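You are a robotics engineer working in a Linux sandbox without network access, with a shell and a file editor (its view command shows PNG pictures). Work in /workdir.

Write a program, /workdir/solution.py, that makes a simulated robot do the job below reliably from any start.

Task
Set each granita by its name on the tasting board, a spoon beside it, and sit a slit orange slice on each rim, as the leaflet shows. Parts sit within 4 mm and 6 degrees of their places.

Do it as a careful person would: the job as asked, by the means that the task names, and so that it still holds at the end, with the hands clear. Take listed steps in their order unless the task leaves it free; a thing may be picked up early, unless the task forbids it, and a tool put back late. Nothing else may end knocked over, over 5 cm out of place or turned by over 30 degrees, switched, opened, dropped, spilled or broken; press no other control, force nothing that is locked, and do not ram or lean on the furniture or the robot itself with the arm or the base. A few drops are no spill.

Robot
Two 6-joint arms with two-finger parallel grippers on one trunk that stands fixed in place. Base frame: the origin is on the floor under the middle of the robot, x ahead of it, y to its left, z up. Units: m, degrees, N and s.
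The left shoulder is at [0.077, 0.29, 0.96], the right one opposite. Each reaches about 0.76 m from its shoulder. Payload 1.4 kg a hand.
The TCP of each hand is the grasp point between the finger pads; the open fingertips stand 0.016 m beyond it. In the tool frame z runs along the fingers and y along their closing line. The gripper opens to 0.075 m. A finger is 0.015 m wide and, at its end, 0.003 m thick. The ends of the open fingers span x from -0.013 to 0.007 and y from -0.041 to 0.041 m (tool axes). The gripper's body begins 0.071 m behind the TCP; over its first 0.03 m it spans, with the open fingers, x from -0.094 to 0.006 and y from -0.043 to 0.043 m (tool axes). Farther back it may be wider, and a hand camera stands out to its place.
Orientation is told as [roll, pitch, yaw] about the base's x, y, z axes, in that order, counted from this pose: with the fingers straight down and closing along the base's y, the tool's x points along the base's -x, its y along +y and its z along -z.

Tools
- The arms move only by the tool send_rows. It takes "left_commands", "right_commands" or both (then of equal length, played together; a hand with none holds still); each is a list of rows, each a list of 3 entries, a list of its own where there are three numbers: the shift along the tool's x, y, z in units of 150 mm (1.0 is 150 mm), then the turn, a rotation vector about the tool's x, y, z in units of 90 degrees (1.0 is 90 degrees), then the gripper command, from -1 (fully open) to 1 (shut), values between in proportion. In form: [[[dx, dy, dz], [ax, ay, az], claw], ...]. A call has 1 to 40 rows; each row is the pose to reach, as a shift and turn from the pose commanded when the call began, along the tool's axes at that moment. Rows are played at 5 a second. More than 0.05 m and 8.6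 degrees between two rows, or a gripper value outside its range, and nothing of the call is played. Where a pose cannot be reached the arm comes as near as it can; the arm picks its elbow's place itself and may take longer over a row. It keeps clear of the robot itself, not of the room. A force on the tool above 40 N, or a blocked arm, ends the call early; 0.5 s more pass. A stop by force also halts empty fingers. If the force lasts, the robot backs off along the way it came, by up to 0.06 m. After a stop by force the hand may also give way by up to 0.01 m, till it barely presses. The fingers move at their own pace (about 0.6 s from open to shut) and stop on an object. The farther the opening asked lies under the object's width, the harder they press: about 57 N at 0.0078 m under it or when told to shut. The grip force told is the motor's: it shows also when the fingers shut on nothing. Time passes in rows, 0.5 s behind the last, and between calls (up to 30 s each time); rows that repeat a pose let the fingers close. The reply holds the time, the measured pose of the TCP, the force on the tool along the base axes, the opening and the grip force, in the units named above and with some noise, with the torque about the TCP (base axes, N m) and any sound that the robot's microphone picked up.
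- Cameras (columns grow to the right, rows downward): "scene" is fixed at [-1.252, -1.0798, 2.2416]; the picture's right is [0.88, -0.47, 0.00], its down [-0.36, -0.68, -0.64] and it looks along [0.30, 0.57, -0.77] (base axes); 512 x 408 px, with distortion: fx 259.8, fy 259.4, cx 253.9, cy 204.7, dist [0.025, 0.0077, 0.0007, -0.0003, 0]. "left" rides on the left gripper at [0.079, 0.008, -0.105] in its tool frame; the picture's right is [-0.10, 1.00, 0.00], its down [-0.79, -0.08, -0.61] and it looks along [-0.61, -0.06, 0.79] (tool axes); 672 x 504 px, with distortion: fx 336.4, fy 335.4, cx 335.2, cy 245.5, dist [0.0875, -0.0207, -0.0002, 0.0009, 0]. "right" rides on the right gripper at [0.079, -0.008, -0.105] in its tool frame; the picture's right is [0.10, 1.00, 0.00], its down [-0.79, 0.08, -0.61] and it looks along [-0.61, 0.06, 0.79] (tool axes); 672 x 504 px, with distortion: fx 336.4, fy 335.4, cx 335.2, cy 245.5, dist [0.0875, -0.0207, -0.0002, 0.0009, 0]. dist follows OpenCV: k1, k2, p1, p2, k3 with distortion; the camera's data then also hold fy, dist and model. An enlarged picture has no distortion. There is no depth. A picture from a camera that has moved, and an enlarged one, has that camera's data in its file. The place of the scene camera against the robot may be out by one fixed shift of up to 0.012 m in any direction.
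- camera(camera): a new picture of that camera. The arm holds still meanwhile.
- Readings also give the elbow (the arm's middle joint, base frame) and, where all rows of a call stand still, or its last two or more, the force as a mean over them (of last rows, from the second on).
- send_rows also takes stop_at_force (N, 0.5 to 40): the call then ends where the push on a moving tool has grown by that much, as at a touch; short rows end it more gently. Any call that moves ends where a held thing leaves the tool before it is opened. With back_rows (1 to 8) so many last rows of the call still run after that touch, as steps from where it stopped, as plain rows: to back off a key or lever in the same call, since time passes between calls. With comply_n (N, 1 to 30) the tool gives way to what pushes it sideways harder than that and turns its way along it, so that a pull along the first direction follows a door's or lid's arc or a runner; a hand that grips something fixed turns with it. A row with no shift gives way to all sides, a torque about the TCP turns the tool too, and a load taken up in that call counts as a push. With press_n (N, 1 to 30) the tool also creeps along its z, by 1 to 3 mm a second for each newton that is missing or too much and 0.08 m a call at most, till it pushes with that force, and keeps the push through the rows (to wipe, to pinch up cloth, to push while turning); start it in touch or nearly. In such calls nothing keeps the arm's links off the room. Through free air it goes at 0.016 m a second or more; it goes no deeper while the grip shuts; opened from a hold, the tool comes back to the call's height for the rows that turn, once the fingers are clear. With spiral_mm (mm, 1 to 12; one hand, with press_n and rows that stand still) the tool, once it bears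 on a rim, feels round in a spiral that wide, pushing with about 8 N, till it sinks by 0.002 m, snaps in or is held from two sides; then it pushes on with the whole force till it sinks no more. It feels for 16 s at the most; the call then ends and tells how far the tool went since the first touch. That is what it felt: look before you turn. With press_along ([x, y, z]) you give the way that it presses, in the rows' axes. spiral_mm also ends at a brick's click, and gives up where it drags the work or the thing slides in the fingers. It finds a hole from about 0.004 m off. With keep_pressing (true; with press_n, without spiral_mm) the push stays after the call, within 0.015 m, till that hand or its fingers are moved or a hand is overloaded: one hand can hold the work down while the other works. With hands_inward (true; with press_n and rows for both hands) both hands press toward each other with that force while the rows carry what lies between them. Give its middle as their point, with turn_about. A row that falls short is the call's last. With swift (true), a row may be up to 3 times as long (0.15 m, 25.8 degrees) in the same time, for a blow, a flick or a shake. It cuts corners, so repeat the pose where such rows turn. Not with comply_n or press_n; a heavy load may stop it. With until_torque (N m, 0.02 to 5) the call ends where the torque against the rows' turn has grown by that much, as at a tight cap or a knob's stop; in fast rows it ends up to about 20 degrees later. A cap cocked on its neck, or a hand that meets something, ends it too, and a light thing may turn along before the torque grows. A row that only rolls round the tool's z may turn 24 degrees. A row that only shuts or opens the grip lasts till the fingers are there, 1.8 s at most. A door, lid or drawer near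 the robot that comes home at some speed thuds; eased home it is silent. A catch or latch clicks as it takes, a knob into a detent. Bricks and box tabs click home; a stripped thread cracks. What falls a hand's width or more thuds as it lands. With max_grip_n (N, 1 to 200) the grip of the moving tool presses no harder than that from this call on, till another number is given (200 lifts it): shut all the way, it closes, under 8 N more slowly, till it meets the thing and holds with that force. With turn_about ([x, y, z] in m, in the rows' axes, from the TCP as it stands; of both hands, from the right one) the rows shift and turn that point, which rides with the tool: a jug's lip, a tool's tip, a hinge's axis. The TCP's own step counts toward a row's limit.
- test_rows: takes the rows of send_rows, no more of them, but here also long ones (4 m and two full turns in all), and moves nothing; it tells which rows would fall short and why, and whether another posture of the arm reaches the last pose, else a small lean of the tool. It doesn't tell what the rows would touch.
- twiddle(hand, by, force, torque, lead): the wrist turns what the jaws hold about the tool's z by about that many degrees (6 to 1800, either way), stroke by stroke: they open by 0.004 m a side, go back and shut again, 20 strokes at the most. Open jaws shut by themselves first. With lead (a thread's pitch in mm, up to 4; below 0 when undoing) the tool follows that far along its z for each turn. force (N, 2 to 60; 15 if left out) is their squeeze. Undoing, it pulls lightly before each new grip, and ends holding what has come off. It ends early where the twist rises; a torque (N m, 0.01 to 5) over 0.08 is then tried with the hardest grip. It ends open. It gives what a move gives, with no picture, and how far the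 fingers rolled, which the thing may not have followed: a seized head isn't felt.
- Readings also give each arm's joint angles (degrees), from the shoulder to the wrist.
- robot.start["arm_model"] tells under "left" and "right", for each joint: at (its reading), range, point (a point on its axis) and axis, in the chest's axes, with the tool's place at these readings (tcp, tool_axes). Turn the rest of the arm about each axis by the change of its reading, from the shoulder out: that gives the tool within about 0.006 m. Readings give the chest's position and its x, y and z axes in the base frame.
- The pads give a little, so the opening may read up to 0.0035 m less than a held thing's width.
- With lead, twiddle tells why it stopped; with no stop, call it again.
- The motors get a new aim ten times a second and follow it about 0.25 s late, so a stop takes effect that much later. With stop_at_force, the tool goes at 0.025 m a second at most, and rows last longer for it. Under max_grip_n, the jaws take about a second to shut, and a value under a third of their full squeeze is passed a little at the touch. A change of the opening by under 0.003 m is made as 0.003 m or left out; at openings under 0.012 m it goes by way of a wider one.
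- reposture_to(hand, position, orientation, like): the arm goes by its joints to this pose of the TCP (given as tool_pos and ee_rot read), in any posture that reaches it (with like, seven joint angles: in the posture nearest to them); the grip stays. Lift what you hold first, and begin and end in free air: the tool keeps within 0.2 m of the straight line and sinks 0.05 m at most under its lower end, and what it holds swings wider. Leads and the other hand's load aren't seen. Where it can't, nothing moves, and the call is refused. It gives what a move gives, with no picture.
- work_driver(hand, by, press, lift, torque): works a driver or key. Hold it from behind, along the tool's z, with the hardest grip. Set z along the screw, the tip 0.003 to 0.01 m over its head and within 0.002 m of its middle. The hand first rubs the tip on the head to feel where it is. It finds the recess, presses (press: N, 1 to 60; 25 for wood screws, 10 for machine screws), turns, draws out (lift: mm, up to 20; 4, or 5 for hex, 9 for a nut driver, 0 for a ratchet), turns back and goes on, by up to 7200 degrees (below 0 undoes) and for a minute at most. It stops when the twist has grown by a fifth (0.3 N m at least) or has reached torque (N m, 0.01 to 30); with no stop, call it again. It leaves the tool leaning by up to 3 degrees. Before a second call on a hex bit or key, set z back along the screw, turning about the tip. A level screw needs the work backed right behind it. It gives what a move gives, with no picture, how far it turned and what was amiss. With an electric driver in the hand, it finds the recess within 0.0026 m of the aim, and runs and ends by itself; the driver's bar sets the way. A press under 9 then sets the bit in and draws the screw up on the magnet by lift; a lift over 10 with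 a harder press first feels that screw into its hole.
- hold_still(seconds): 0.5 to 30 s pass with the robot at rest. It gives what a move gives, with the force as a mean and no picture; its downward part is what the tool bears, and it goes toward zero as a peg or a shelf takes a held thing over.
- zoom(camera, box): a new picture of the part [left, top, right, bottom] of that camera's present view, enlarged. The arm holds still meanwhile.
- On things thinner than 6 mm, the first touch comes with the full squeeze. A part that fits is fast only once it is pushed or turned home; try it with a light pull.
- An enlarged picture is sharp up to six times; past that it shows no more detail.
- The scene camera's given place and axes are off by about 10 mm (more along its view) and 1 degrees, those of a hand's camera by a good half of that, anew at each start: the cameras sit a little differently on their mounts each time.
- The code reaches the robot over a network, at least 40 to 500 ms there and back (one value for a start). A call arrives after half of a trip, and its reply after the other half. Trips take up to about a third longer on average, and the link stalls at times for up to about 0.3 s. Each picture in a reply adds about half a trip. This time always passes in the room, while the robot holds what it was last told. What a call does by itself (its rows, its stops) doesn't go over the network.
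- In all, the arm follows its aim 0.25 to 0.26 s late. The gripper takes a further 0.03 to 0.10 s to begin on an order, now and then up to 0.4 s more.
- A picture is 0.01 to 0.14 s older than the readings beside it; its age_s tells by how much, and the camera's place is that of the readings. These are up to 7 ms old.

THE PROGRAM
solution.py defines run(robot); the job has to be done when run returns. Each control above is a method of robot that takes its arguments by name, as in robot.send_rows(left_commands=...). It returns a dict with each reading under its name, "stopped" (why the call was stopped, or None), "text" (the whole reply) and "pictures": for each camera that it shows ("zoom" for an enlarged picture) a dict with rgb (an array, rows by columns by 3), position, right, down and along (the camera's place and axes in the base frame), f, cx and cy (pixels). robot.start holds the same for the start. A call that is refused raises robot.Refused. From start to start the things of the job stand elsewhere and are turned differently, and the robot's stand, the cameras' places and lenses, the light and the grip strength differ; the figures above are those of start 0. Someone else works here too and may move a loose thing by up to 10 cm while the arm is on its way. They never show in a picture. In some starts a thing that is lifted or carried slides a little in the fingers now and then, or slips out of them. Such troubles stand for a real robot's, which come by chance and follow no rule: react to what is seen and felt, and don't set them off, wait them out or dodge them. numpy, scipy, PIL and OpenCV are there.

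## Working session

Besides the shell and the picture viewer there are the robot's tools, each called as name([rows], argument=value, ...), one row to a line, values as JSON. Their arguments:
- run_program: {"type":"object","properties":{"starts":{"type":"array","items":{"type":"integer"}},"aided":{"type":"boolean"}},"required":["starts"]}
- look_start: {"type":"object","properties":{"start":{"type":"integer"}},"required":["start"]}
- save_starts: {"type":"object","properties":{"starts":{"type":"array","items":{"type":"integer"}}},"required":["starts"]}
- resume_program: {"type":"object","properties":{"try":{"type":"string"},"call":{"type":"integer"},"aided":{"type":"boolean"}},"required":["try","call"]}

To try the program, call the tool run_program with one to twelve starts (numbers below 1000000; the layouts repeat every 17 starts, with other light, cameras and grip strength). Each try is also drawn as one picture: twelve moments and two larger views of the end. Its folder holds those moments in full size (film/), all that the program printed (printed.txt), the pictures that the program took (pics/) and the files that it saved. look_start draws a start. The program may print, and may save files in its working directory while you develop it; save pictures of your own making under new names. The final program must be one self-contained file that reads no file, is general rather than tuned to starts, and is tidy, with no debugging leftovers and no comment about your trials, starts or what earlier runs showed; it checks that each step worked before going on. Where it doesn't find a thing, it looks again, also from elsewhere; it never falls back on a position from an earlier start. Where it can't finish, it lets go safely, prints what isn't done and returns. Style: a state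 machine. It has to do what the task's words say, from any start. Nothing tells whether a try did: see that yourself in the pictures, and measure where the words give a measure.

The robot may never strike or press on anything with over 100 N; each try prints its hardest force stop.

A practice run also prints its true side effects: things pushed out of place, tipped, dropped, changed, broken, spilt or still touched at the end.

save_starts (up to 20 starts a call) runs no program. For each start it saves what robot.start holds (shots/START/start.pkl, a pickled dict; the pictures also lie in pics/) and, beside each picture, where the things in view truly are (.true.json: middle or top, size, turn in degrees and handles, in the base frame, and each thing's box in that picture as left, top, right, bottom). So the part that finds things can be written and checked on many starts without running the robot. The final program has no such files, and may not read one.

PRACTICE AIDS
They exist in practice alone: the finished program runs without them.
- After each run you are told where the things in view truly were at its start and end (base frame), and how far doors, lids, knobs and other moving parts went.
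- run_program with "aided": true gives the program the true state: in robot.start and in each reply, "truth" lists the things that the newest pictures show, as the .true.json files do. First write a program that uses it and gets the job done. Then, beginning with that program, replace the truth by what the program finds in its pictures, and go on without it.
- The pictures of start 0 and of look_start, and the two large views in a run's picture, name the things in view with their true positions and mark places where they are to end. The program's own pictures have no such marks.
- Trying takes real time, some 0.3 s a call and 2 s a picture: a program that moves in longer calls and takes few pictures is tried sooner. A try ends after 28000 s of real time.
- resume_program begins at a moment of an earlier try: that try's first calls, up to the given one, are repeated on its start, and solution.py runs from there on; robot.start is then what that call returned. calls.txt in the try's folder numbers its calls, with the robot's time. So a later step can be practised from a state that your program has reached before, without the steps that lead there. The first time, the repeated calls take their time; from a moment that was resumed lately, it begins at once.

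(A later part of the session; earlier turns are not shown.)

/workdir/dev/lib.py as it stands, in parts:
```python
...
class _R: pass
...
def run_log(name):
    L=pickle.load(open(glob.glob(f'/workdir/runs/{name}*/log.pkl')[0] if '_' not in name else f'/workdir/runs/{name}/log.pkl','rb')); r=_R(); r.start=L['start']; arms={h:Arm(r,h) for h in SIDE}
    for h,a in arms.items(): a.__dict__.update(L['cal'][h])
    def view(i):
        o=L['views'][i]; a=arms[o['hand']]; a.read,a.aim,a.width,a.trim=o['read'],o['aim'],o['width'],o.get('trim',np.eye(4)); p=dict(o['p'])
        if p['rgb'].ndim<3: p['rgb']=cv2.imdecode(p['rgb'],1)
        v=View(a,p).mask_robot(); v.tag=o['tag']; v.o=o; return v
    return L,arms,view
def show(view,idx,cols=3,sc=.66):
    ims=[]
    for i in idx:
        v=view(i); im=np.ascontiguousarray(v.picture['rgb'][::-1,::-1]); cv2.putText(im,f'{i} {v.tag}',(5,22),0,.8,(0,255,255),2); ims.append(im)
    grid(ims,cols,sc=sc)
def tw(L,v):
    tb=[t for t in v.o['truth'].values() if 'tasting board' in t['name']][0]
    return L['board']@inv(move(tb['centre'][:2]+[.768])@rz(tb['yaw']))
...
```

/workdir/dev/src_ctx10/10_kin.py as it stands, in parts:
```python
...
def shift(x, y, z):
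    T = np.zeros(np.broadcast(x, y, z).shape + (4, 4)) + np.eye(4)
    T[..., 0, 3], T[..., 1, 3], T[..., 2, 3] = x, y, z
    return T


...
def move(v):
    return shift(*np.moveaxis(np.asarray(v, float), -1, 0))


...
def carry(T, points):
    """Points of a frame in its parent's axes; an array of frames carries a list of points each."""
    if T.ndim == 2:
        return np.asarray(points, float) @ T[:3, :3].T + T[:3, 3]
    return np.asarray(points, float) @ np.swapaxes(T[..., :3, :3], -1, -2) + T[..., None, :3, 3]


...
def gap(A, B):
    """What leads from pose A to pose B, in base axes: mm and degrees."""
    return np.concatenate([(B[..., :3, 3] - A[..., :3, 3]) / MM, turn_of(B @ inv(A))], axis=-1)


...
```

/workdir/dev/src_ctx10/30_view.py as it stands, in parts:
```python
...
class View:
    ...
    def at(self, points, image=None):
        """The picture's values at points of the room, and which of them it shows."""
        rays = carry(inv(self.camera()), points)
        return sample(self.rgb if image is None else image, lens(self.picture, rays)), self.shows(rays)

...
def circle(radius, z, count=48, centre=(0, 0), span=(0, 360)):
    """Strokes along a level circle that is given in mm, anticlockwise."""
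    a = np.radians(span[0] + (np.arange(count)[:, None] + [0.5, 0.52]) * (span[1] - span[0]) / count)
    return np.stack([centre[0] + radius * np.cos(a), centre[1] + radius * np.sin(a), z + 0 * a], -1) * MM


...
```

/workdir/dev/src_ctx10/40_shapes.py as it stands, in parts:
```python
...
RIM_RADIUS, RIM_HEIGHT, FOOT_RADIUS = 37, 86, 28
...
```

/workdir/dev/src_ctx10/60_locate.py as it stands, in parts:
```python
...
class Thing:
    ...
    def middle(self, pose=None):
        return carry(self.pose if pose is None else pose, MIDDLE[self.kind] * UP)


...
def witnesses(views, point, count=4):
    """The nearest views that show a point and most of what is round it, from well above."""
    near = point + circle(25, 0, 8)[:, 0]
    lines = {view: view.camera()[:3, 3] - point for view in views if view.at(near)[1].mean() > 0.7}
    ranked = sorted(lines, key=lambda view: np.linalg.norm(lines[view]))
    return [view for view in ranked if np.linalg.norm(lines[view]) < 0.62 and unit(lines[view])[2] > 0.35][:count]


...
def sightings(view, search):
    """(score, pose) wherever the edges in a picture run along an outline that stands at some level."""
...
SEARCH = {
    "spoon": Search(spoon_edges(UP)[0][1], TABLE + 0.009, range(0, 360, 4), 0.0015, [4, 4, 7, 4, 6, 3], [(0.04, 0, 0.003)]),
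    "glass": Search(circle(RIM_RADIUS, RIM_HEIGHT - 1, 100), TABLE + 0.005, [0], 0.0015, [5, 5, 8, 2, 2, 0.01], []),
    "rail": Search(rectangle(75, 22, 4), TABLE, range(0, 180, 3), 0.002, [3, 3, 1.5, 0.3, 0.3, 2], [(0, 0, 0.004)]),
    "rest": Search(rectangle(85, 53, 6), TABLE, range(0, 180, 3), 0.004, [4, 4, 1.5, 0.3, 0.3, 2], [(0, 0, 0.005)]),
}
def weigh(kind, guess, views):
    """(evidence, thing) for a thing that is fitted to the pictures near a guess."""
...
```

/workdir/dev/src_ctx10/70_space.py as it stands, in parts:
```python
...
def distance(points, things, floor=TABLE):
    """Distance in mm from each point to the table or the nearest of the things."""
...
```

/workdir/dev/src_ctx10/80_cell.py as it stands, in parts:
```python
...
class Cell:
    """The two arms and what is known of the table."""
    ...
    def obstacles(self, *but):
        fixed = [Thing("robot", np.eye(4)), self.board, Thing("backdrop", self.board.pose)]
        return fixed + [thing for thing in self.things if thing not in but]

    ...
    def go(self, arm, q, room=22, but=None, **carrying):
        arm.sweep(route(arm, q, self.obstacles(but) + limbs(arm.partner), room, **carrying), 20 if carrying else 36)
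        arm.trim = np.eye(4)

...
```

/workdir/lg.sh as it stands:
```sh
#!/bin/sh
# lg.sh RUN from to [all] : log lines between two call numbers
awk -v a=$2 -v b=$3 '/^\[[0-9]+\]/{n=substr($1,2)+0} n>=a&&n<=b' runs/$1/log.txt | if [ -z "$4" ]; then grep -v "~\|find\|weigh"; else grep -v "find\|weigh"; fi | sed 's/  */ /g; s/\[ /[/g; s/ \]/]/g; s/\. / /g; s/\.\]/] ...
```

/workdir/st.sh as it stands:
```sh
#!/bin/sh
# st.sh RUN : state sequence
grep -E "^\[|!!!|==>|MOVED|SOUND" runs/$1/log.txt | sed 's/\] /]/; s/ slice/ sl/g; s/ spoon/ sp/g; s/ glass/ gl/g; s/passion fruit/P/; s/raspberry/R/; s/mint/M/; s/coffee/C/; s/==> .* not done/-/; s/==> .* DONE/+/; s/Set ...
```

```bash
cd /workdir && sed -i 's/20 if carrying else 36/12 if carrying else 36/' src/80_cell.py && for s in 74 80 81 82 86 87 89 95 96; do echo -n "$s: "; ./st.sh 023_start$s; echo; done; ls dev/*.py | tr '\n' ' '
```

```text
74: [0]survey [56]take_stock [109]pick M sp Rt + [142]pick C sp Rt + [175]pick P sp L + [209]pick R sp Rt + [248]pick gl berth Rt - [293]pick P gl L + [336]pick C gl Rt !!! ('right arm was stopped in row 4 (right hand): arm was blocked + [377]pick M gl Rt + [421]pick R gl L + [468]pick P sl L - [505]push sl + [529]pick C sl Rt - [573]push sl + [597]pick R sl L - [633]push sl + [657]pick M sl L - [691]push sl - [709]push sl [709]turn sl - [731]push sl + [750]review sl [785]finish sl 

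80: [0]survey [56]take_stock [105]pick R sp Rt + [147]pick M sp Rt + [181]pick C sp Rt + [216]pick sp berth Rt - MOVED C granita [ 4. -78. 0.] !!! ('a gl is not where it was expected') [248]take_stock sp [313]pick P sp L + [367]pick P gl Rt + [423]pick C gl Rt + [464]pick M gl Rt + [509]pick R gl L + [560]pick C sl Rt - [604]push sl + [627]pick M sl L - [678]push sl + [702]pick P sl L - [745]push sl - [765]push sl + [788]pick R sl L - [828]push sl - [848]push sl + [868]review sl [894]finish sl 

81: [0]survey [56]take_stock [102]pick M sp Rt + [136]pick R sp Rt + [169]pick C sp Rt + [208]pick P sp L + [252]pick R gl L + [306]pick P gl Rt + [353]pick M gl Rt + [398]pick C gl Rt + [443]pick P sl L - [484]push sl - [503]push sl + [525]pick R sl L - [567]push sl + [593]pick M sl L - [633]push sl + [656]pick C sl Rt - [695]push sl + [715]review sl [742]finish sl 

82: [0]survey [57]take_stock [111]pick C sp Rt + [144]pick R sp Rt + [176]pick M sp Rt + [209]pick P sp Rt - [247]pick P sp Rt + [299]pick C gl Rt + [340]pick P gl Rt + [387]pick R gl L !!! ('left arm was stopped in row 4 (left hand): arm was blocked + [437]pick M gl Rt + [482]pick M sl Rt - [529]push sl + [553]pick C sl Rt - [589]push sl + [613]pick R sl L - [654]push sl + [680]pick P sl L - [715]push sl - [733]push sl - [753]push sl - [771]push sl + [788]review sl [815]finish sl 

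86: [0]survey [57]take_stock [100]pick R sp Rt + [139]pick C sp Rt + [173]pick M sp Rt + [219]pick P sp L + [278]pick P gl Rt + [323]pick C gl L + [379]pick M gl Rt + [424]pick R gl L + [473]pick M sl Rt + [518]pick C sl Rt + [561]pick P sl Rt + [615]pick R sl Rt + [657]review sl [687]finish sl 

87: [0]survey [56]take_stock [110]pick P sp Rt + [145]pick M sp Rt - [188]pick R sp Rt - [228]pick R sp Rt + [264]pick M sp Rt + [304]pick C sp Rt + [347]pick P gl Rt + [396]pick gl berth L - [447]pick R gl L + [497]pick C gl Rt + [541]pick M gl Rt + [587]pick R sl L - [636]push sl + [658]pick P sl L - [699]push sl + [726]pick C sl Rt - [779]push sl + [810]pick M sl L - [852]push sl - [872]push sl [872]turn sl - [889]push sl + [908]review sl [935]finish sl 

89: [0]survey [57]take_stock [104]pick R sp Rt + [136]pick M sp Rt + [175]pick C sp Rt + [212]pick P sp L + [272]pick P gl Rt + [317]pick C gl Rt + [368]pick M gl Rt + [417]pick R gl L + [463]pick R sl L - [505]push sl + [535]pick P sl L - [580]push sl - [597]push sl + [622]pick C sl Rt - [658]push sl + [682]pick M sl L - [728]push sl + [747]review sl [776]finish sl 

95: [0]survey [57]take_stock MOVED R granita [34. 85. 0.] [144]pick M sp Rt - [186]pick C sp Rt + [229]pick M sp Rt + [269]pick R sp L + [309]pick P sp L + [347]pick gl berth L - [385]pick C gl Rt + [432]pick gl berth Rt - [474]pick P gl L + [514]pick R gl L + [551]take_stock gl [590]pick M gl Rt + [644]pick R sl L - [688]push sl [688]turn sl - [715]push sl - [733]push sl + [757]pick P sl L - [800]push sl - [823]push sl + [848]pick C sl Rt - [892]push sl - [911]push sl + [937]pick M sl L - [978]push sl + [999]review sl [1027]finish sl 

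96: [0]survey [57]take_stock [118]pick C sp Rt + [154]pick R sp Rt + [192]pick M sp Rt + [225]pick sp berth Rt - [257]pick sp berth Rt - [303]pick P sp L + [345]pick gl berth Rt - [393]pick P gl L + [436]pick gl berth L - [471]pick M gl Rt + [513]pick C gl Rt + [551]pick R gl L + [597]pick P sl L - [635]push sl - [656]push sl + [678]pick R sl L - [723]push sl [723]turn sl - [746]push sl + [769]pick C sl Rt - [812]push sl + [839]pick M sl L - [878]push sl + [899]review sl [929]finish sl 

dev/anch.py dev/ba.py dev/ba2.py dev/cal.py dev/ck.py dev/col.py dev/det.py dev/det2.py dev/e1.py dev/e2.py dev/e3.py dev/e4.py dev/e5.py dev/e6.py dev/e7.py dev/ed.py dev/exp.py dev/exp9.py dev/expl.py dev/f11.py dev/f2.py dev/f3.py dev/f4.py dev/f5.py dev/fake.py dev/feas.py dev/fg.py dev/fing.py dev/fing2.py dev/free.py dev/gb.py dev/geo.py dev/geo2.py dev/hg.py dev/hg2.py dev/hyp.py dev/id.py dev/kin.py dev/kin_old.py dev/lean.py dev/lib.py dev/log.py dev/meas.py dev/mv.py dev/pk.py dev/pu.py dev/replay.py dev/res.py dev/rs.py dev/sp.py dev/t1.py dev/t2.py dev/t3.py dev/t4.py dev/t5.py dev/t6.py dev/t7.py dev/t8.py dev/t9.py dev/tools.py dev/trk.py dev/who.py dev/x1.py 
```

```bash
cd /workdir && ./lg.sh 023_start87 160 226 all | cut -c1-200; echo ....; ./lg.sh 023_start95 160 184 all | cut -c1-200; echo ...; ./lg.sh 023_start82 225 245 all | cut -c1-200
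```

```text
[172] check spoon
 close_ups board [59] m0.78 s0.35 [-0.4 -0 -0.2 0.4 -0.1 0.1] 
 close_ups board [61] m0.86 s0.55 [-0.3 0.6 0.7 -0.1 -0 -0.1] 
 inspect spoon [60, 62] m0.82 s1.00 [4.6 2.4 -0.5 0.3 -0.8 2] [87.6 4.6 0.9] yaw92.0 tilt0.8 | true [88.1 3.5 0] y92 t2
 ==> the mint spoon not done
[180] choose spoon
 close_ups board [63] m0.77 s0.36 [-0.4 0.2 -0.1 0.4 -0 0.1] 
 close_ups board [65] m0.86 s0.54 [-0.5 0.4 0.6 -0.1 -0 -0.1] 
 inspect spoon [64, 66] m0.82 s1.00 [0.1 0 0.1 0 0 -0] [87.6 4.7 1.1] yaw91.9 tilt0.8 | true [88.1 3.5 0] y92 t2
[188] pick spoon the raspberry spoon right
 ~ reach_for [1.4 -0.5 2] > [1.4 -0.5 2] [-0 0 -0.2] 0
 reach_for spoon [67] m0.84 s0.85 [-0.7 -0.3 0.9 0 0.1 -0] [87.9 4 1.9] yaw91.9 tilt0.8 | true [88.1 3.5 0] y92 t2
 ~ reach_for [-0.5 0.4 -3.3] > [-0.5 0.4 -3.3] [0 0 0] 0
 ~ reach_for [-1.1 -0 -0.5] > [-1.1 -0 -0.5] [-0.1 0.3 0.1] 0
 grip w4.4 f26.8
[196] lift spoon
 ~ lift [-0.1 -0.1 -1.4] > [-0.1 -0.1 -1.4] [0.1 -0.2 -0] 0
 look_in_hand spoon [68] m0.86 s0.33 [-0.4 0.2 -0.7 -0 0.1 0.5] [88.6 4.5 18.9] yaw92.4 tilt1.0 | true [89.1 3.4 18] y93 t2
 look_in_hand spoon [68] m0.90 s0.30 [-2.3 0.3 -0.5 0.2 0.9 0.8] [88.6 2.8 19] yaw92.7 tilt0.4 | true [89.1 3.4 18] y93 t2
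[198] transfer spoon
[199] put spoon
 ~ sight [-1.6 0.6 -3.7] > [-1.1 0.2 -2.9] [0 0.4 0.2] 1
 look_in_hand spoon [69] m0.75 s0.26 [-0.3 -0.1 0.5 0.3 -0.4 0] [-25.9 -1 13.1] yaw90.2 tilt0.3 | true [-25 -1.6 10] y90 t1
 look_in_hand spoon [69] m0.84 s0.26 [-1.8 0.3 2 4.3 -1.5 0.5] [-26 -2.6 14.6] yaw90.6 tilt4.5 | true [-25 -1.6 10] y90 t1
 sight board [69] m0.75 s0.48 [-0.8 0.4 1 0.1 0 -0.1] 
 ~ lay [-2.4 -1.7 -2.7] > [-0.7 0 0.6] [-0 -0.1 0.1] 3
 ~ let_go [2.8 2.2 1.6] > [-0.6 0.5 -0.1] [-0.3 0.2 -0.1] 2
[212] check spoon
 close_ups board [70] m0.79 s0.42 [-1.8 0.3 1.3 0.2 0.2 0.2] 
 close_ups board [72] m0.82 s0.70 [-0.4 0.3 0.6 -0.1 0.1 -0.1] 
 inspect spoon [71, 73] m0.81 s1.00 [5.6 -0.3 -0.5 2.1 -0.7 -1.3] [-25.6 5.6 0.9] yaw88.7 tilt2.2 | true [-24.9 5.4 0] y88 t2
 ==> the raspberry spoon not done
[220] choose spoon
 close_ups board [74] m0.82 s0.39 [-0.5 0 0.5 0.2 0.2 0.1] 
 close_ups board [76] m0.84 s0.66 [-0.4 0.4 0.8 -0.1 0 -0.1] 
 inspect spoon [75, 77] m0.82 s1.00 [-0.1 -0.1 0.1 -0.5 0.1 -0.1] [-25.5 5.5 1] yaw88.6 tilt1.8 | true [-24.9 5.4 0] y88 t2
....
[173] check spoon
 close_ups board [64] m0.87 s0.51 [0.5 0.7 2.1 0.3 -0.2 0.2] 
 close_ups board [66] m0.93 s0.45 [0.5 0.6 0.6 0.2 -0 -0.1] 
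 inspect spoon [65, 67] m0.83 s1.00 [2.3 2.2 -0.2 0.4 -0.8 0.5] [87.8 2.3 1.2] yaw90.5 tilt0.9 | true [88 2 0] y90 t2
 ==> the mint spoon not done
[181] choose spoon
 inspect spoon [68, 69] m0.81 s1.00 [2.2 1.2 2.3 0.4 -0.2 -0.1] [175 -184.3 1.9] yaw80.9 tilt1.8 | true [175 -187 0] y81 t2
...
[231] check spoon
 close_ups board [77] m0.88 s0.32 [-0.2 0.8 0.2 0 0.2 0] 
 close_ups board [79] m0.87 s0.58 [-0.7 0.3 0.1 -0.1 0.1 0] 
 inspect spoon [78, 80] m0.86 s1.00 [1.6 3 -0.4 -0 -0.7 2.5] [-145 1.5 1] yaw92.5 tilt0.7 | true [-145.1 1.6 0] y92 t2
 ==> the passion fruit spoon not done
[239] choose spoon
 close_ups board [81] m0.88 s0.30 [-0.2 0.5 -0.1 -0 0.2 -0] 
 close_ups board [83] m0.87 s0.60 [-1 -0.1 -0 -0.1 0.1 0] 
 inspect spoon [82, 84] m0.86 s1.00 [0.1 0 -0.1 0.3 -0.1 0] [-145 1.6 0.9] yaw92.5 tilt0.8 | true [-145.1 1.6 0] y92 t2
```

```bash
cd /workdir && grep -E "find glass|known|inspect glass" runs/023_start95/log.txt | head -24 | cut -c1-190; ./lg.sh 023_start88 380 402 all | cut -c1-200
```

```text
    find glass coffee 0.59 [-356.9  -93.5   34.4] yaw91.5 tilt0.5 | true [-357.  -92.   35.] y93 t0
    find glass passion fruit 0.55 [ 453.8 -188.6   36.3] yaw91.5 tilt1.0 | true [ 451. -190.   35.] y140 t0
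    find glass raspberry 0.33 [-436.2   42.    35.4] yaw91.5 tilt0.7 | true [-435.   42.   35.] y-3 t0
    find glass coffee 0.30 [-351.     9.8   33. ] yaw91.5 tilt0.6 | true [-435.   42.   35.] y-3 t0
    find glass coffee 0.21 [214.7  79.   39.8] yaw91.5 tilt3.4 | true [322.  41.  35.] y83 t0
    find glass coffee 0.21 [612.9 -51.3  39.5] yaw91.5 tilt2.2 | true [ 451. -190.   35.] y140 t0
   inspect glass [38, 39] m0.71 s1.00 [-2.1 -0.7  0.9 -0.3 -0.  -0. ] [-435.8   39.9   36.3] yaw91.5 tilt0.4 | true [-435.   42.   35.] y-3 t0
    find glass  0.21 [ 126.8 -241.    33.2] yaw91.6 tilt5.0 | true [ 451. -190.   35.] y140 t0
    find glass coffee 0.19 [ 616.5 -231.8   37.3] yaw91.4 tilt3.9 | true [ 451. -190.   35.] y140 t0
    find glass coffee 0.18 [-198.9 -333.4   58.5] yaw91.5 tilt1.4 | true [-357.  -92.   35.] y93 t0
    find glass coffee 0.17 [  14.7 -325.9   49.3] yaw91.5 tilt0.2 | true [-357.  -92.   35.] y93 t0
    find glass coffee 0.17 [ 604.5 -198.8   49.5] yaw91.5 tilt2.9 | true [ 451. -190.   35.] y140 t0
    find glass  0.17 [ 174.  -252.9   47.5] yaw91.5 tilt2.7 | true [ 451. -190.   35.] y140 t0
    known {'glass': 3, 'rail': 1, 'rest': 1, 'spoon': 4, 'slice': 4} cpu45
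   inspect glass [57, 58] m0.64 s1.00 [ 2.7  1.1  3.1  0.9  0.3 -0. ] [ 453.3 -185.6   39.4] yaw91.5 tilt0.4 | true [ 451. -190.   35.] y140 t0
   inspect glass [97, 98] m0.67 s0.96 [-0.4 -0.1  1.3  0.2  0.5 -0. ] [-356.7  -93.4   35.7] yaw91.5 tilt0.3 | true [-357.  -92.   35.] y93 t0
   inspect glass [108, 109] m0.71 s0.98 [ 0.2 -0.5  0.5  0.  -0.  -0. ] [-435.2   40.1   36.8] yaw91.5 tilt0.4 | true [-435.   42.   35.] y-3 t0
   inspect glass [110, 111] m0.67 s0.96 [-0.1  0.6  0.2  0.   0.  -0. ] [-357.3  -93.5   35.9] yaw91.5 tilt0.3 | true [-357.  -92.   35.] y93 t0
   inspect glass [115, 116] m0.59 s1.00 [-1.9  2.6  2.2 -0.3  0.7 -0. ] [ 107.2 -182.8   42.7] yaw62.9 tilt1.0 | true [ 108. -185.   41.] y56 t0
   inspect glass [117, 118] m0.60 s1.00 [-0.1  0.1 -0.1  0.1 -0.  -0. ] [ 107.1 -183.    42.6] yaw62.9 tilt0.9 | true [ 108. -185.   41.] y56 t0
   inspect glass [124, 126] m0.66 s0.96 [ 0.3  0.1 -0.4  0.  -0.4 -0. ] [150.   17.8  48.6] yaw120.0 tilt0.4 | true [151.  17.  49.] y57 t0
   inspect glass [127, 128] m0.69 s0.97 [ 0.4 -1.2  1.  -0.4 -0.3 -0. ] [ 454.1 -185.4   40.4] yaw91.5 tilt0.6 | true [ 451. -190.   35.] y140 t0
   inspect glass [132, 133] m0.65 s1.00 [-0.4  0.1  2.7  0.3  0.7 -0. ] [ 199.1 -197.    43.3] yaw110.9 tilt1.0 | true [ 199. -200.   41.] y174 t0
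   inspect glass [134, 135] m0.64 s0.98 [-2.8 -1.6 -1.6 -0.5 -0.8 -0. ] [ 201.5 -199.9   41.8] yaw110.9 tilt0.2 | true [ 199. -200.   41.] y174 t0
[385] check spoon
 close_ups board [119] m0.80 s0.37 [0.9 0.6 0.2 0.4 -0 -0] 
 close_ups board [121] m0.86 s0.29 [1.1 0.8 0.2 0.1 -0 -0] 
 inspect spoon [120, 122] m0.84 s1.00 [1.9 2.4 -0.4 -0.6 -0.8 4.4] [203.6 1.9 1] yaw94.4 tilt1.0 | true [204.3 1.3 0] y94 t2
 ==> the coffee spoon DONE
[393] choose spoon
 inspect glass [123, 124] m0.71 s1.00 [0.3 -0.7 0.5 -0.1 -0.2 -0] [368.7 5.5 36.2] yaw86.9 tilt0.2 | true [367.8 4.8 35] y-47 t0
 inspect glass [125, 126] m0.70 s0.98 [0.1 0.2 0.3 -0.2 -0 0] [339.2 -221.8 35.8] yaw86.9 tilt0.2 | true [338.8 -222 35] y-12 t0
```

```bash
cd /workdir && cat src/60_locate.py; cat dev/id.py
```

```text
# ---------------------------------------------------------------- finding things

MIDDLE = {"spoon": 0.005, "glass": 0.06, "slice": 0.0, "rail": 0.015, "rest": 0.01, "board": 0.0}   # height of a thing's middle
# How far a thing may be from where it is expected, in its own axes (mm, degrees).
AT_REST = {"spoon": [4, 4, 3, 4, 4, 3], "glass": [4, 4, 2.5, 2.5, 2.5, 0.01], "slice": [3, 3, 4, 8, 8, 3],
           "rail": [4, 4, 1, 0.3, 0.3, 3], "rest": [4, 4, 1, 0.3, 0.3, 3]}
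FLAVOURS = {"passion fruit": (175, 153, 74), "raspberry": (135, 46, 60), "mint": (95, 135, 87), "coffee": (76, 54, 41)}


class Thing:
    def __init__(self, kind, pose, flavour=None):
        self.kind, self.pose, self.flavour = kind, pose, flavour

    def middle(self, pose=None):
        return carry(self.pose if pose is None else pose, MIDDLE[self.kind] * UP)


def locate(shape, guess, views, spread, wobble=0.15, **search):
    """Refine a thing's pose from several pictures; spread is in its own axes, in mm and degrees."""
    eyes = {view: (k, inv(view.camera())) for k, view in enumerate(views)}

    def place(x, view):
        k, eye = eyes[view]
        return twist([0, 0, 0, x[6 + 2 * k], x[7 + 2 * k], 0]) @ eye @ guess @ twist(x)

    fit = snap(shape, place, views, np.r_[spread, np.full(2 * len(views), wobble if views[1:] else 1e-3)], **search)
    return guess @ twist(fit.x), fit


def locate_at_rest(thing, views, wobble=0.15):
    """Fit a thing that nothing holds. A slice that is nearly upright hangs plumb."""
    guess, spread = thing.pose, np.array(AT_REST[thing.kind], float)
    if thing.kind == "slice" and guess[2, 1] > 0.96:
        guess, spread[3] = guess @ rx(np.degrees(np.arctan2(guess[2, 2], guess[2, 1]))), 0.1
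    return locate(EDGES[thing.kind], guess, views, spread, wobble)


def witnesses(views, point, count=4):
    """The nearest views that show a point and most of what is round it, from well above."""
    near = point + circle(25, 0, 8)[:, 0]
    lines = {view: view.camera()[:3, 3] - point for view in views if view.at(near)[1].mean() > 0.7}
    ranked = sorted(lines, key=lambda view: np.linalg.norm(lines[view]))
    return [view for view in ranked if np.linalg.norm(lines[view]) < 0.62 and unit(lines[view])[2] > 0.35][:count]


def grain(rgb):
    """The direction of a picture's edges as doubled angles, in vectors that are longer the clearer the edge is."""
    dx, dy = (cv2.Sobel(np.sqrt(rgb + 5), -1, *axes) / 8 for axes in ((1, 0), (0, 1)))
    field = np.dstack([np.sum(dy * dy - dx * dx, axis=2), np.sum(-2 * dx * dy, axis=2)])
    return cv2.GaussianBlur(field / (np.sum(dx * dx + dy * dy, axis=2, keepdims=True) + 0.05), (0, 0), 0.8)


def pattern(lines):
    """The grain that strokes would give, weighted so that no one direction outvotes the others."""
    angle = np.radians(bearing(lines[:, 1] - lines[:, 0]))
    weight = np.sum(np.cos(angle - angle[:, None]) ** 12, axis=1) ** -0.8
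    return np.c_[np.cos(2 * angle), np.sin(2 * angle)] * (weight / weight.sum())[:, None]


def evidence(kind, pose, views):
    """How well the pictures' grain follows a thing's outline, where 0 is chance and 1 is perfect."""
    total = 0.0
    for view in views:
        T = inv(view.camera()) @ pose
        rays = carry(T, np.vstack([lines for _, lines in EDGES[kind](inv(T)[:3, 3])]))
        uv = lens(view.picture, rays)
        total += np.sum((sample(view.grain, uv[:, 0]) * pattern(uv))[view.shows(rays[:, 0])])
    return total / (len(views) + 0.3)


def warmth(rgb):
    """0 for the grey of steel or china, up to 1 for the colour of wood."""
    return np.float32(np.interp(orangeness(rgb), [0.06, 0.28], [0, 1]))


def sightings(view, search):
    """(score, pose) wherever the edges in a picture run along an outline that stands at some level."""
    x, y = view.camera()[:2, 3:] + [-0.45, 0.45]
    grid = floor_grid(x, y, search.level + search.outline[..., 2].mean(), search.step)
    cells = np.argwhere(view.at(grid[::10, ::10])[1]) * 10
    if len(cells) < 20:
        return []
    grid = grid[cells[:, 0].min():cells[:, 0].max() + 10, cells[:, 1].min():cells[:, 1].max() + 10]
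    rgb, shown = view.at(grid)
    field, warm, scores = grain(rgb) * shown[..., None], cv2.blur(warmth(rgb), (9, 9)), []
    for yaw in search.yaws:
        turned = carry(rz(yaw), search.outline)
        spots = np.round(turned[:, 0, 1::-1] / search.step).astype(int)
        size = np.abs(spots).max(axis=0)
        kernel = np.zeros((*(2 * size + 1), 2), np.float32)
        np.add.at(kernel, tuple((spots + size).T), pattern(turned))
        scores.append(sum(cv2.filter2D(field[..., k], -1, kernel[..., k], borderType=cv2.BORDER_CONSTANT) for k in (0, 1)))
        for spot in search.grey:
            scores[-1] -= 0.25 * np.roll(warm, -(carry(rz(yaw), spot)[1::-1] / search.step).astype(int), (0, 1))
    best, which = np.max(scores, axis=0), np.argmax(scores, axis=0)
    return [(best[cell], shift(*grid[cell][:2], search.level) @ rz(search.yaws[which[cell]]))
            for cell in summits(best, 8, 0.2)[:10]]


def flavour_at(pose, views):
    """The flavour whose colour a glass's heap has, or None."""
    heap = carry(pose, np.vstack([circle(r, z, 12)[:, 0] for r, z in ((5, 98), (9, 94), (12, 88))]))
    seen = np.vstack([rgb[shown] for rgb, shown in (view.at(heap) for view in views)] + [[(1, 1, 1)]])
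    ratios = np.log((np.median(seen, axis=0) + 2) / np.add(list(FLAVOURS.values()), 2))
    unlike = np.linalg.norm(np.c_[np.diff(ratios), ratios.mean(axis=1)] / [0.07, 0.11, 0.3], axis=1)
    return list(FLAVOURS)[unlike.argmin()] if unlike.min() < 6 else None


# Spread tells how far off a sighting may be, in mm and degrees; grey lists spots that have no colour.
Search = collections.namedtuple("Search", "outline level yaws step spread grey")
SEARCH = {
    "spoon": Search(spoon_edges(UP)[0][1], TABLE + 0.009, range(0, 360, 4), 0.0015, [4, 4, 7, 4, 6, 3], [(0.04, 0, 0.003)]),
    "glass": Search(circle(RIM_RADIUS, RIM_HEIGHT - 1, 100), TABLE + 0.005, [0], 0.0015, [5, 5, 8, 2, 2, 0.01], []),
    "rail": Search(rectangle(75, 22, 4), TABLE, range(0, 180, 3), 0.002, [3, 3, 1.5, 0.3, 0.3, 2], [(0, 0, 0.004)]),
    "rest": Search(rectangle(85, 53, 6), TABLE, range(0, 180, 3), 0.004, [4, 4, 1.5, 0.3, 0.3, 2], [(0, 0, 0.005)]),
}


def weigh(kind, guess, views):
    """(evidence, thing) for a thing that is fitted to the pictures near a guess."""
    search, near = SEARCH[kind], witnesses(views, Thing(kind, guess).middle())
    pose, fit = locate(EDGES[kind], guess, near, search.spread, 0.25)
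    if fit.seen < 0.4 or np.abs(fit.x[:6] / search.spread).max() > 5:
        return 0.0, Thing(kind, guess)
    warm = sum(warmth(view.at(carry(pose, spot))[0]) for view in near for spot in search.grey) / len(near)
    return ((evidence(kind, pose, near) + fit.match) / 2 - 0.25 * warm,
            Thing(kind, pose, flavour_at(pose, near) if kind == "glass" else None))


def discover(kind, views, known, centre, radius):
    """(evidence, thing) for the things of a kind that are seen in a circle, apart from those known; the surest first."""
    tried, alike = [], [thing for thing in known if thing.kind == kind]
    for _, guess in sorted((s for view in views for s in sightings(view, SEARCH[kind])), key=lambda s: -s[0]):
        middle = Thing(kind, guess).middle()
        if (np.linalg.norm(middle - centre) < radius and distance(middle, known) > -8 and distance(middle, alike, 0) > 6
                and all(np.abs(gap(guess, pose)).max() > 4.5 for pose in tried)):
            tried.append(guess)
    turns = (0, 180) if kind == "rest" else (0,)
    return distinct([weigh(kind, guess @ rz(turn), views) for guess in tried[:28] for turn in turns], 0.015)


def spoons_on(rest, views):
    """(evidence, thing) for the spoons that lie across a rest."""
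    poses, near = rest.pose @ across_rest(np.arange(-80, 81, 2)), witnesses(views, rest.middle())
    scores = np.array([evidence("spoon", pose, near) for pose in poses])
    return distinct([weigh("spoon", poses[cell], views) for cell in summits(scores, 6, 0.17)], 0.015)


def distinct(found, apart):
    kept = []
    for match, thing in sorted(found, key=lambda find: -find[0]):
        if all(np.linalg.norm(thing.middle() - other.middle()) > apart for _, other in kept):
            kept.append((match, thing))
    return kept


def peel_likeness(rgb):
    """How far small patches stand out in orange from what is round them, up to 1."""
    redness = (rgb[..., 0] - rgb[..., 1]) / (rgb[..., 0] + rgb[..., 1] + 12)
    tint = np.float32(np.maximum(orangeness(rgb) + redness, 0.12))
    tint -= cv2.morphologyEx(cv2.blur(tint, (5, 5)), cv2.MORPH_OPEN, np.ones((41, 41)))
    return np.float32(np.interp(tint, [0.08, 0.4], [0, 1]) * np.interp(yellowness(rgb), [0, 0.08], [0, 1]))


def disc_scores(poses, views):
    """How much more orange some slice-sized discs are within than round about, up to 1."""
    within = carry(poses, np.vstack([circle(14, 0, 16)[:, 0], circle(8, 0, 8)[:, 0]]))
    ring = carry(poses, circle(SLICE_RADIUS, 0, 16)[:, 0])
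    scores = np.zeros(len(poses))
    for view in views:
        sight = view.camera()[:3, 3] - poses[:, None, :3, 3]
        outward = unit(np.cross(np.roll(ring, -1, axis=1) - np.roll(ring, 1, axis=1), sight))
        outward *= np.sign(np.sum(poses[:, None, :3, 2] * sight, axis=2, keepdims=True))
        scores += view.at(within, view.peel)[0].mean(axis=1) - view.at(ring + 0.004 * outward, view.peel)[0].mean(axis=1)
    return scores / max(1, len(views))


def orient_slice(centre, views):
    """The likeliest pose of a slice near a point."""
    tilt, yaw = combinations((20, 45, 70, 90), range(0, 360, 10))
    turns = np.concatenate([np.eye(4)[None], rz(yaw) @ rx(tilt)])
    poses = (move(centre + np.transpose(combinations(*[(-3 * MM, 0, 3 * MM)] * 3)))[:, None] @ turns).reshape(-1, 4, 4)
    pose = poses[np.argmax(disc_scores(poses, views))]
    if abs(pose[2, 2]) > 0.5:
        turned = pose @ rz(np.arange(0, 360, 6))
        slit = carry(turned, strokes([(0, -5, 0), (0, -14, 0)], 1)[:, 0])
        pose = turned[np.argmin(sum(view.at(slit, view.peel)[0].mean(axis=1) for view in views))]
    return pose


def weigh_slice(guess, views):
    pose, fit = locate_at_rest(Thing("slice", guess), views, 0.25)
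    return min(fit.match, disc_scores(pose[None], views)[0] + 0.2), Thing("slice", pose)


def slices_on(support, views):
    """(match, thing) for the slices that hang on a rail's blade or a glass's rim."""
    near = witnesses(views, support.middle())
    poses = support.pose @ (on_rail(np.arange(-70, 71)) if support.kind == "rail" else rz(np.arange(-180, 180, 1.5)) @ ON_RIM)
    return distinct([weigh_slice(poses[cell], near) for cell in summits(disc_scores(poses, near), 8, 0.2)], 0.012)


def discover_slices(views, solids, step=0.004):
    """(match, thing) for the slices, found where the orange patches of several pictures meet in space."""
    levels = TABLE + np.array([2, 10, 19, 31, 45, 80, 97]) * MM
    grid = np.array([floor_grid((-0.1, 0.95), (-0.85, 0.85), level, step) for level in levels])
    orange, seen = 0.0, 0.0
    for view in views:
        value, shown = view.at(grid, cv2.dilate(view.peel, np.ones((5, 5))))
        orange, seen = orange + value * shown, seen + shown
    score = orange / (seen + 0.7)
    score[score > 0.1] *= distance(grid[score > 0.1], solids) > -3
    found = []
    for cell in summits(ndimage.gaussian_filter(score, (0, 0.8, 0.8)), 4, 0.3)[:24]:
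        near = witnesses(views, grid[cell])
        if near[1:]:
            found.append(weigh_slice(orient_slice(grid[cell], near), near))
    return distinct(found, 0.012)


def read_names(board, views):
    """The flavour printed before each recess, told by the lettering's size, or None if it is unclear.

    PASSION FRUIT takes two lines; the others are as wide as they are long.
    """
    sizes = []
    for k in range(4):
        plate = board @ recess_pose(k) @ shift(0, -0.061, HOLLOW * MM)
        grid = carry(plate, floor_grid((-0.039, 0.039), (-0.02, 0.02), 0, 0.0005))
        tones = [rgb.sum(axis=2) for rgb, shown in (view.at(grid) for view in witnesses(views, plate[:3, 3], 9)) if shown.all()]
        if len(tones) < 2:
            return None
        tone = np.median([tone / (ndimage.grey_closing(tone, 15) + 1) for tone in tones], axis=0)
        rows, columns = np.nonzero(tone < (1 + np.percentile(tone, 3)) / 2)
        sizes.append([np.ptp(np.percentile(spots, (3, 97))) for spots in (rows, columns)])
    heights, widths = np.transpose(sizes)
    order = np.argsort(np.where(heights == heights.max(), np.inf, widths))
    if heights.max() < 1.25 * np.sort(heights)[-2] or np.diff(widths[order[:3]]).min() < 4:
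        return None
    return [sorted(FLAVOURS, key=len)[rank] for rank in np.argsort(order)]
exec(open('dev/lib.py').read())
NAME=dict(spoon='tasting spoon',glass='granita',slice='slit',rail='garnish rail',rest='spoon rest')
for r in sys.argv[1:]:
    L,arms,view=run_log(r); idx=[i for i,o in enumerate(L['views']) if o['tag'].startswith('take_stock') and 'dist' in o['p']]; V=[view(i) for i in idx if i<idx[0]+12]
    W=tw(L,V[-1]); c=Cell.__new__(Cell); c.board=Thing('board',L['board']); c.things=[]; o=[r]
    def admit(finds,count,t0=[0]):
        s=''
        for sc,t in finds[:count+1]:
            ok=min(np.linalg.norm(carry(W,u['centre'])-t.middle()) for u in V[-1].o['truth'].values() if NAME[t.kind] in u['name'])<.012
            s+=' %s%d'%('' if ok else 'x',100*sc)
            if ok and t.kind!='slice': c.things.append(t)
        o.append((finds[0][1].kind[:2] if finds else '-')+s+' (%.0fs)'%(time.time()-T[0])); T[0]=time.time()
    c.admit=admit; T=[time.time()]; c.identify(V); print(' | '.join(o),flush=True)
```

```bash
cd /workdir && cat > dev/t10.py <<'E'
exec(open('dev/lib.py').read())
r=sys.argv[1]; L,arms,view=run_log(r); idx=[i for i,o in enumerate(L['views']) if o['tag'].startswith('take_stock') and 'dist' in o['p'] and o['call']<=int(sys.argv[3])]
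V=[view(i) for i in idx]; W=tw(L,V[-1]); t=[u for u in V[-1].o['truth'].values() if sys.argv[2] in u['name']][0]; P=W@move(t['centre'])@shift(0,0,-.053)
sh=[]
for i,v in zip(idx,V):
    rim=carry(P,circle(RIM_RADIUS,RIM_HEIGHT,24)[:,0]); f=v.at(rim)[1].mean()
    S=sightings(v,SEARCH['glass']); near=[(round(float(s),2),k,gap(P,p)[:3].round(0).tolist()) for k,(s,p) in enumerate(S) if np.linalg.norm(gap(P,p)[:3])<40]
    print(i,'%.2f'%f,near,[round(float(s),2) for s,p in S[:6]]); 
    if f>.3: sh.append(i)
print([idx[V.index(w)] for w in witnesses(V,carry(P,[0,0,.06]))]); sc,th=weigh('glass',P,V); print(sc,th.flavour)
c=Cell.__new__(Cell); c.board=Thing('board',L['board']); c.things=[]; print(distance(th.middle(),c.obstacles()))
show(view,sh[:6])
E
python3 dev/t10.py 023_start95 mint 144
```

```text
24 0.12 [] [0.39, 0.36, 0.31, 0.31, 0.3, 0.3]
25 0.42 [] [0.36, 0.35, 0.33, 0.31, 0.3, 0.29]
26 0.00 [] [0.47, 0.37, 0.37, 0.37, 0.35, 0.35]
27 0.00 [] [0.37, 0.34, 0.33, 0.32, 0.31, 0.31]
28 0.12 [] [0.75, 0.52, 0.49, 0.48, 0.44, 0.37]
29 0.50 [] [0.69, 0.41, 0.34, 0.32, 0.3, 0.27]
30 0.58 [(0.41, 0, [-1.0, 1.0, 5.0])] [0.41, 0.33, 0.3, 0.28, 0.28, 0.27]
31 0.00 [] [0.35, 0.34, 0.33, 0.32, 0.31, 0.3]
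32 0.29 [] [0.34, 0.34, 0.31, 0.28, 0.28, 0.26]
33 0.25 [] [0.36, 0.35, 0.32, 0.32, 0.28, 0.28]
34 0.00 [] [0.45, 0.42, 0.36, 0.32, 0.29, 0.28]
35 0.00 [] [0.38, 0.31, 0.29, 0.26, 0.24, 0.24]
36 0.00 [] [0.59, 0.39, 0.33, 0.31, 0.31, 0.3]
37 0.00 [] [0.54, 0.32, 0.22, 0.22, 0.22, 0.21]
40 0.00 [] [0.54, 0.48, 0.37, 0.34, 0.33, 0.31]
41 0.83 [(0.34, 3, [13.0, 14.0, 5.0]), (0.26, 9, [-6.0, 5.0, 5.0])] [0.37, 0.35, 0.34, 0.34, 0.32, 0.31]
42 0.00 [] [0.36, 0.33, 0.32, 0.32, 0.31, 0.28]
43 0.46 [] [0.36, 0.36, 0.35, 0.35, 0.33, 0.31]
44 0.00 [] [0.31, 0.31, 0.28, 0.28, 0.27, 0.26]
45 0.00 [] [0.36, 0.35, 0.34, 0.33, 0.33, 0.31]
46 0.00 [] [0.36, 0.35, 0.33, 0.3, 0.3, 0.3]
47 0.38 [] [0.65, 0.36, 0.35, 0.34, 0.34, 0.33]
48 0.25 [] [0.38, 0.34, 0.33, 0.33, 0.31, 0.26]
49 0.50 [(0.31, 2, [-1.0, -2.0, 5.0])] [0.39, 0.36, 0.31, 0.29, 0.24, 0.24]
50 0.00 [] [0.33, 0.32, 0.32, 0.31, 0.3, 0.3]
51 0.00 [] [0.38, 0.36, 0.34, 0.32, 0.27, 0.25]
52 1.00 [] [0.34, 0.32, 0.32, 0.32, 0.32, 0.31]
53 0.00 [] [0.43, 0.35, 0.35, 0.34, 0.31, 0.31]
54 0.00 [] [0.62, 0.32, 0.3, 0.29, 0.27, 0.25]
55 0.00 [] [0.63, 0.31, 0.28, 0.27, 0.23, 0.22]
56 0.00 [] [0.47, 0.36, 0.27, 0.25, 0.24, 0.23]
[41, 52]
0.4553096659535639 mint
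60.01854866699097
```

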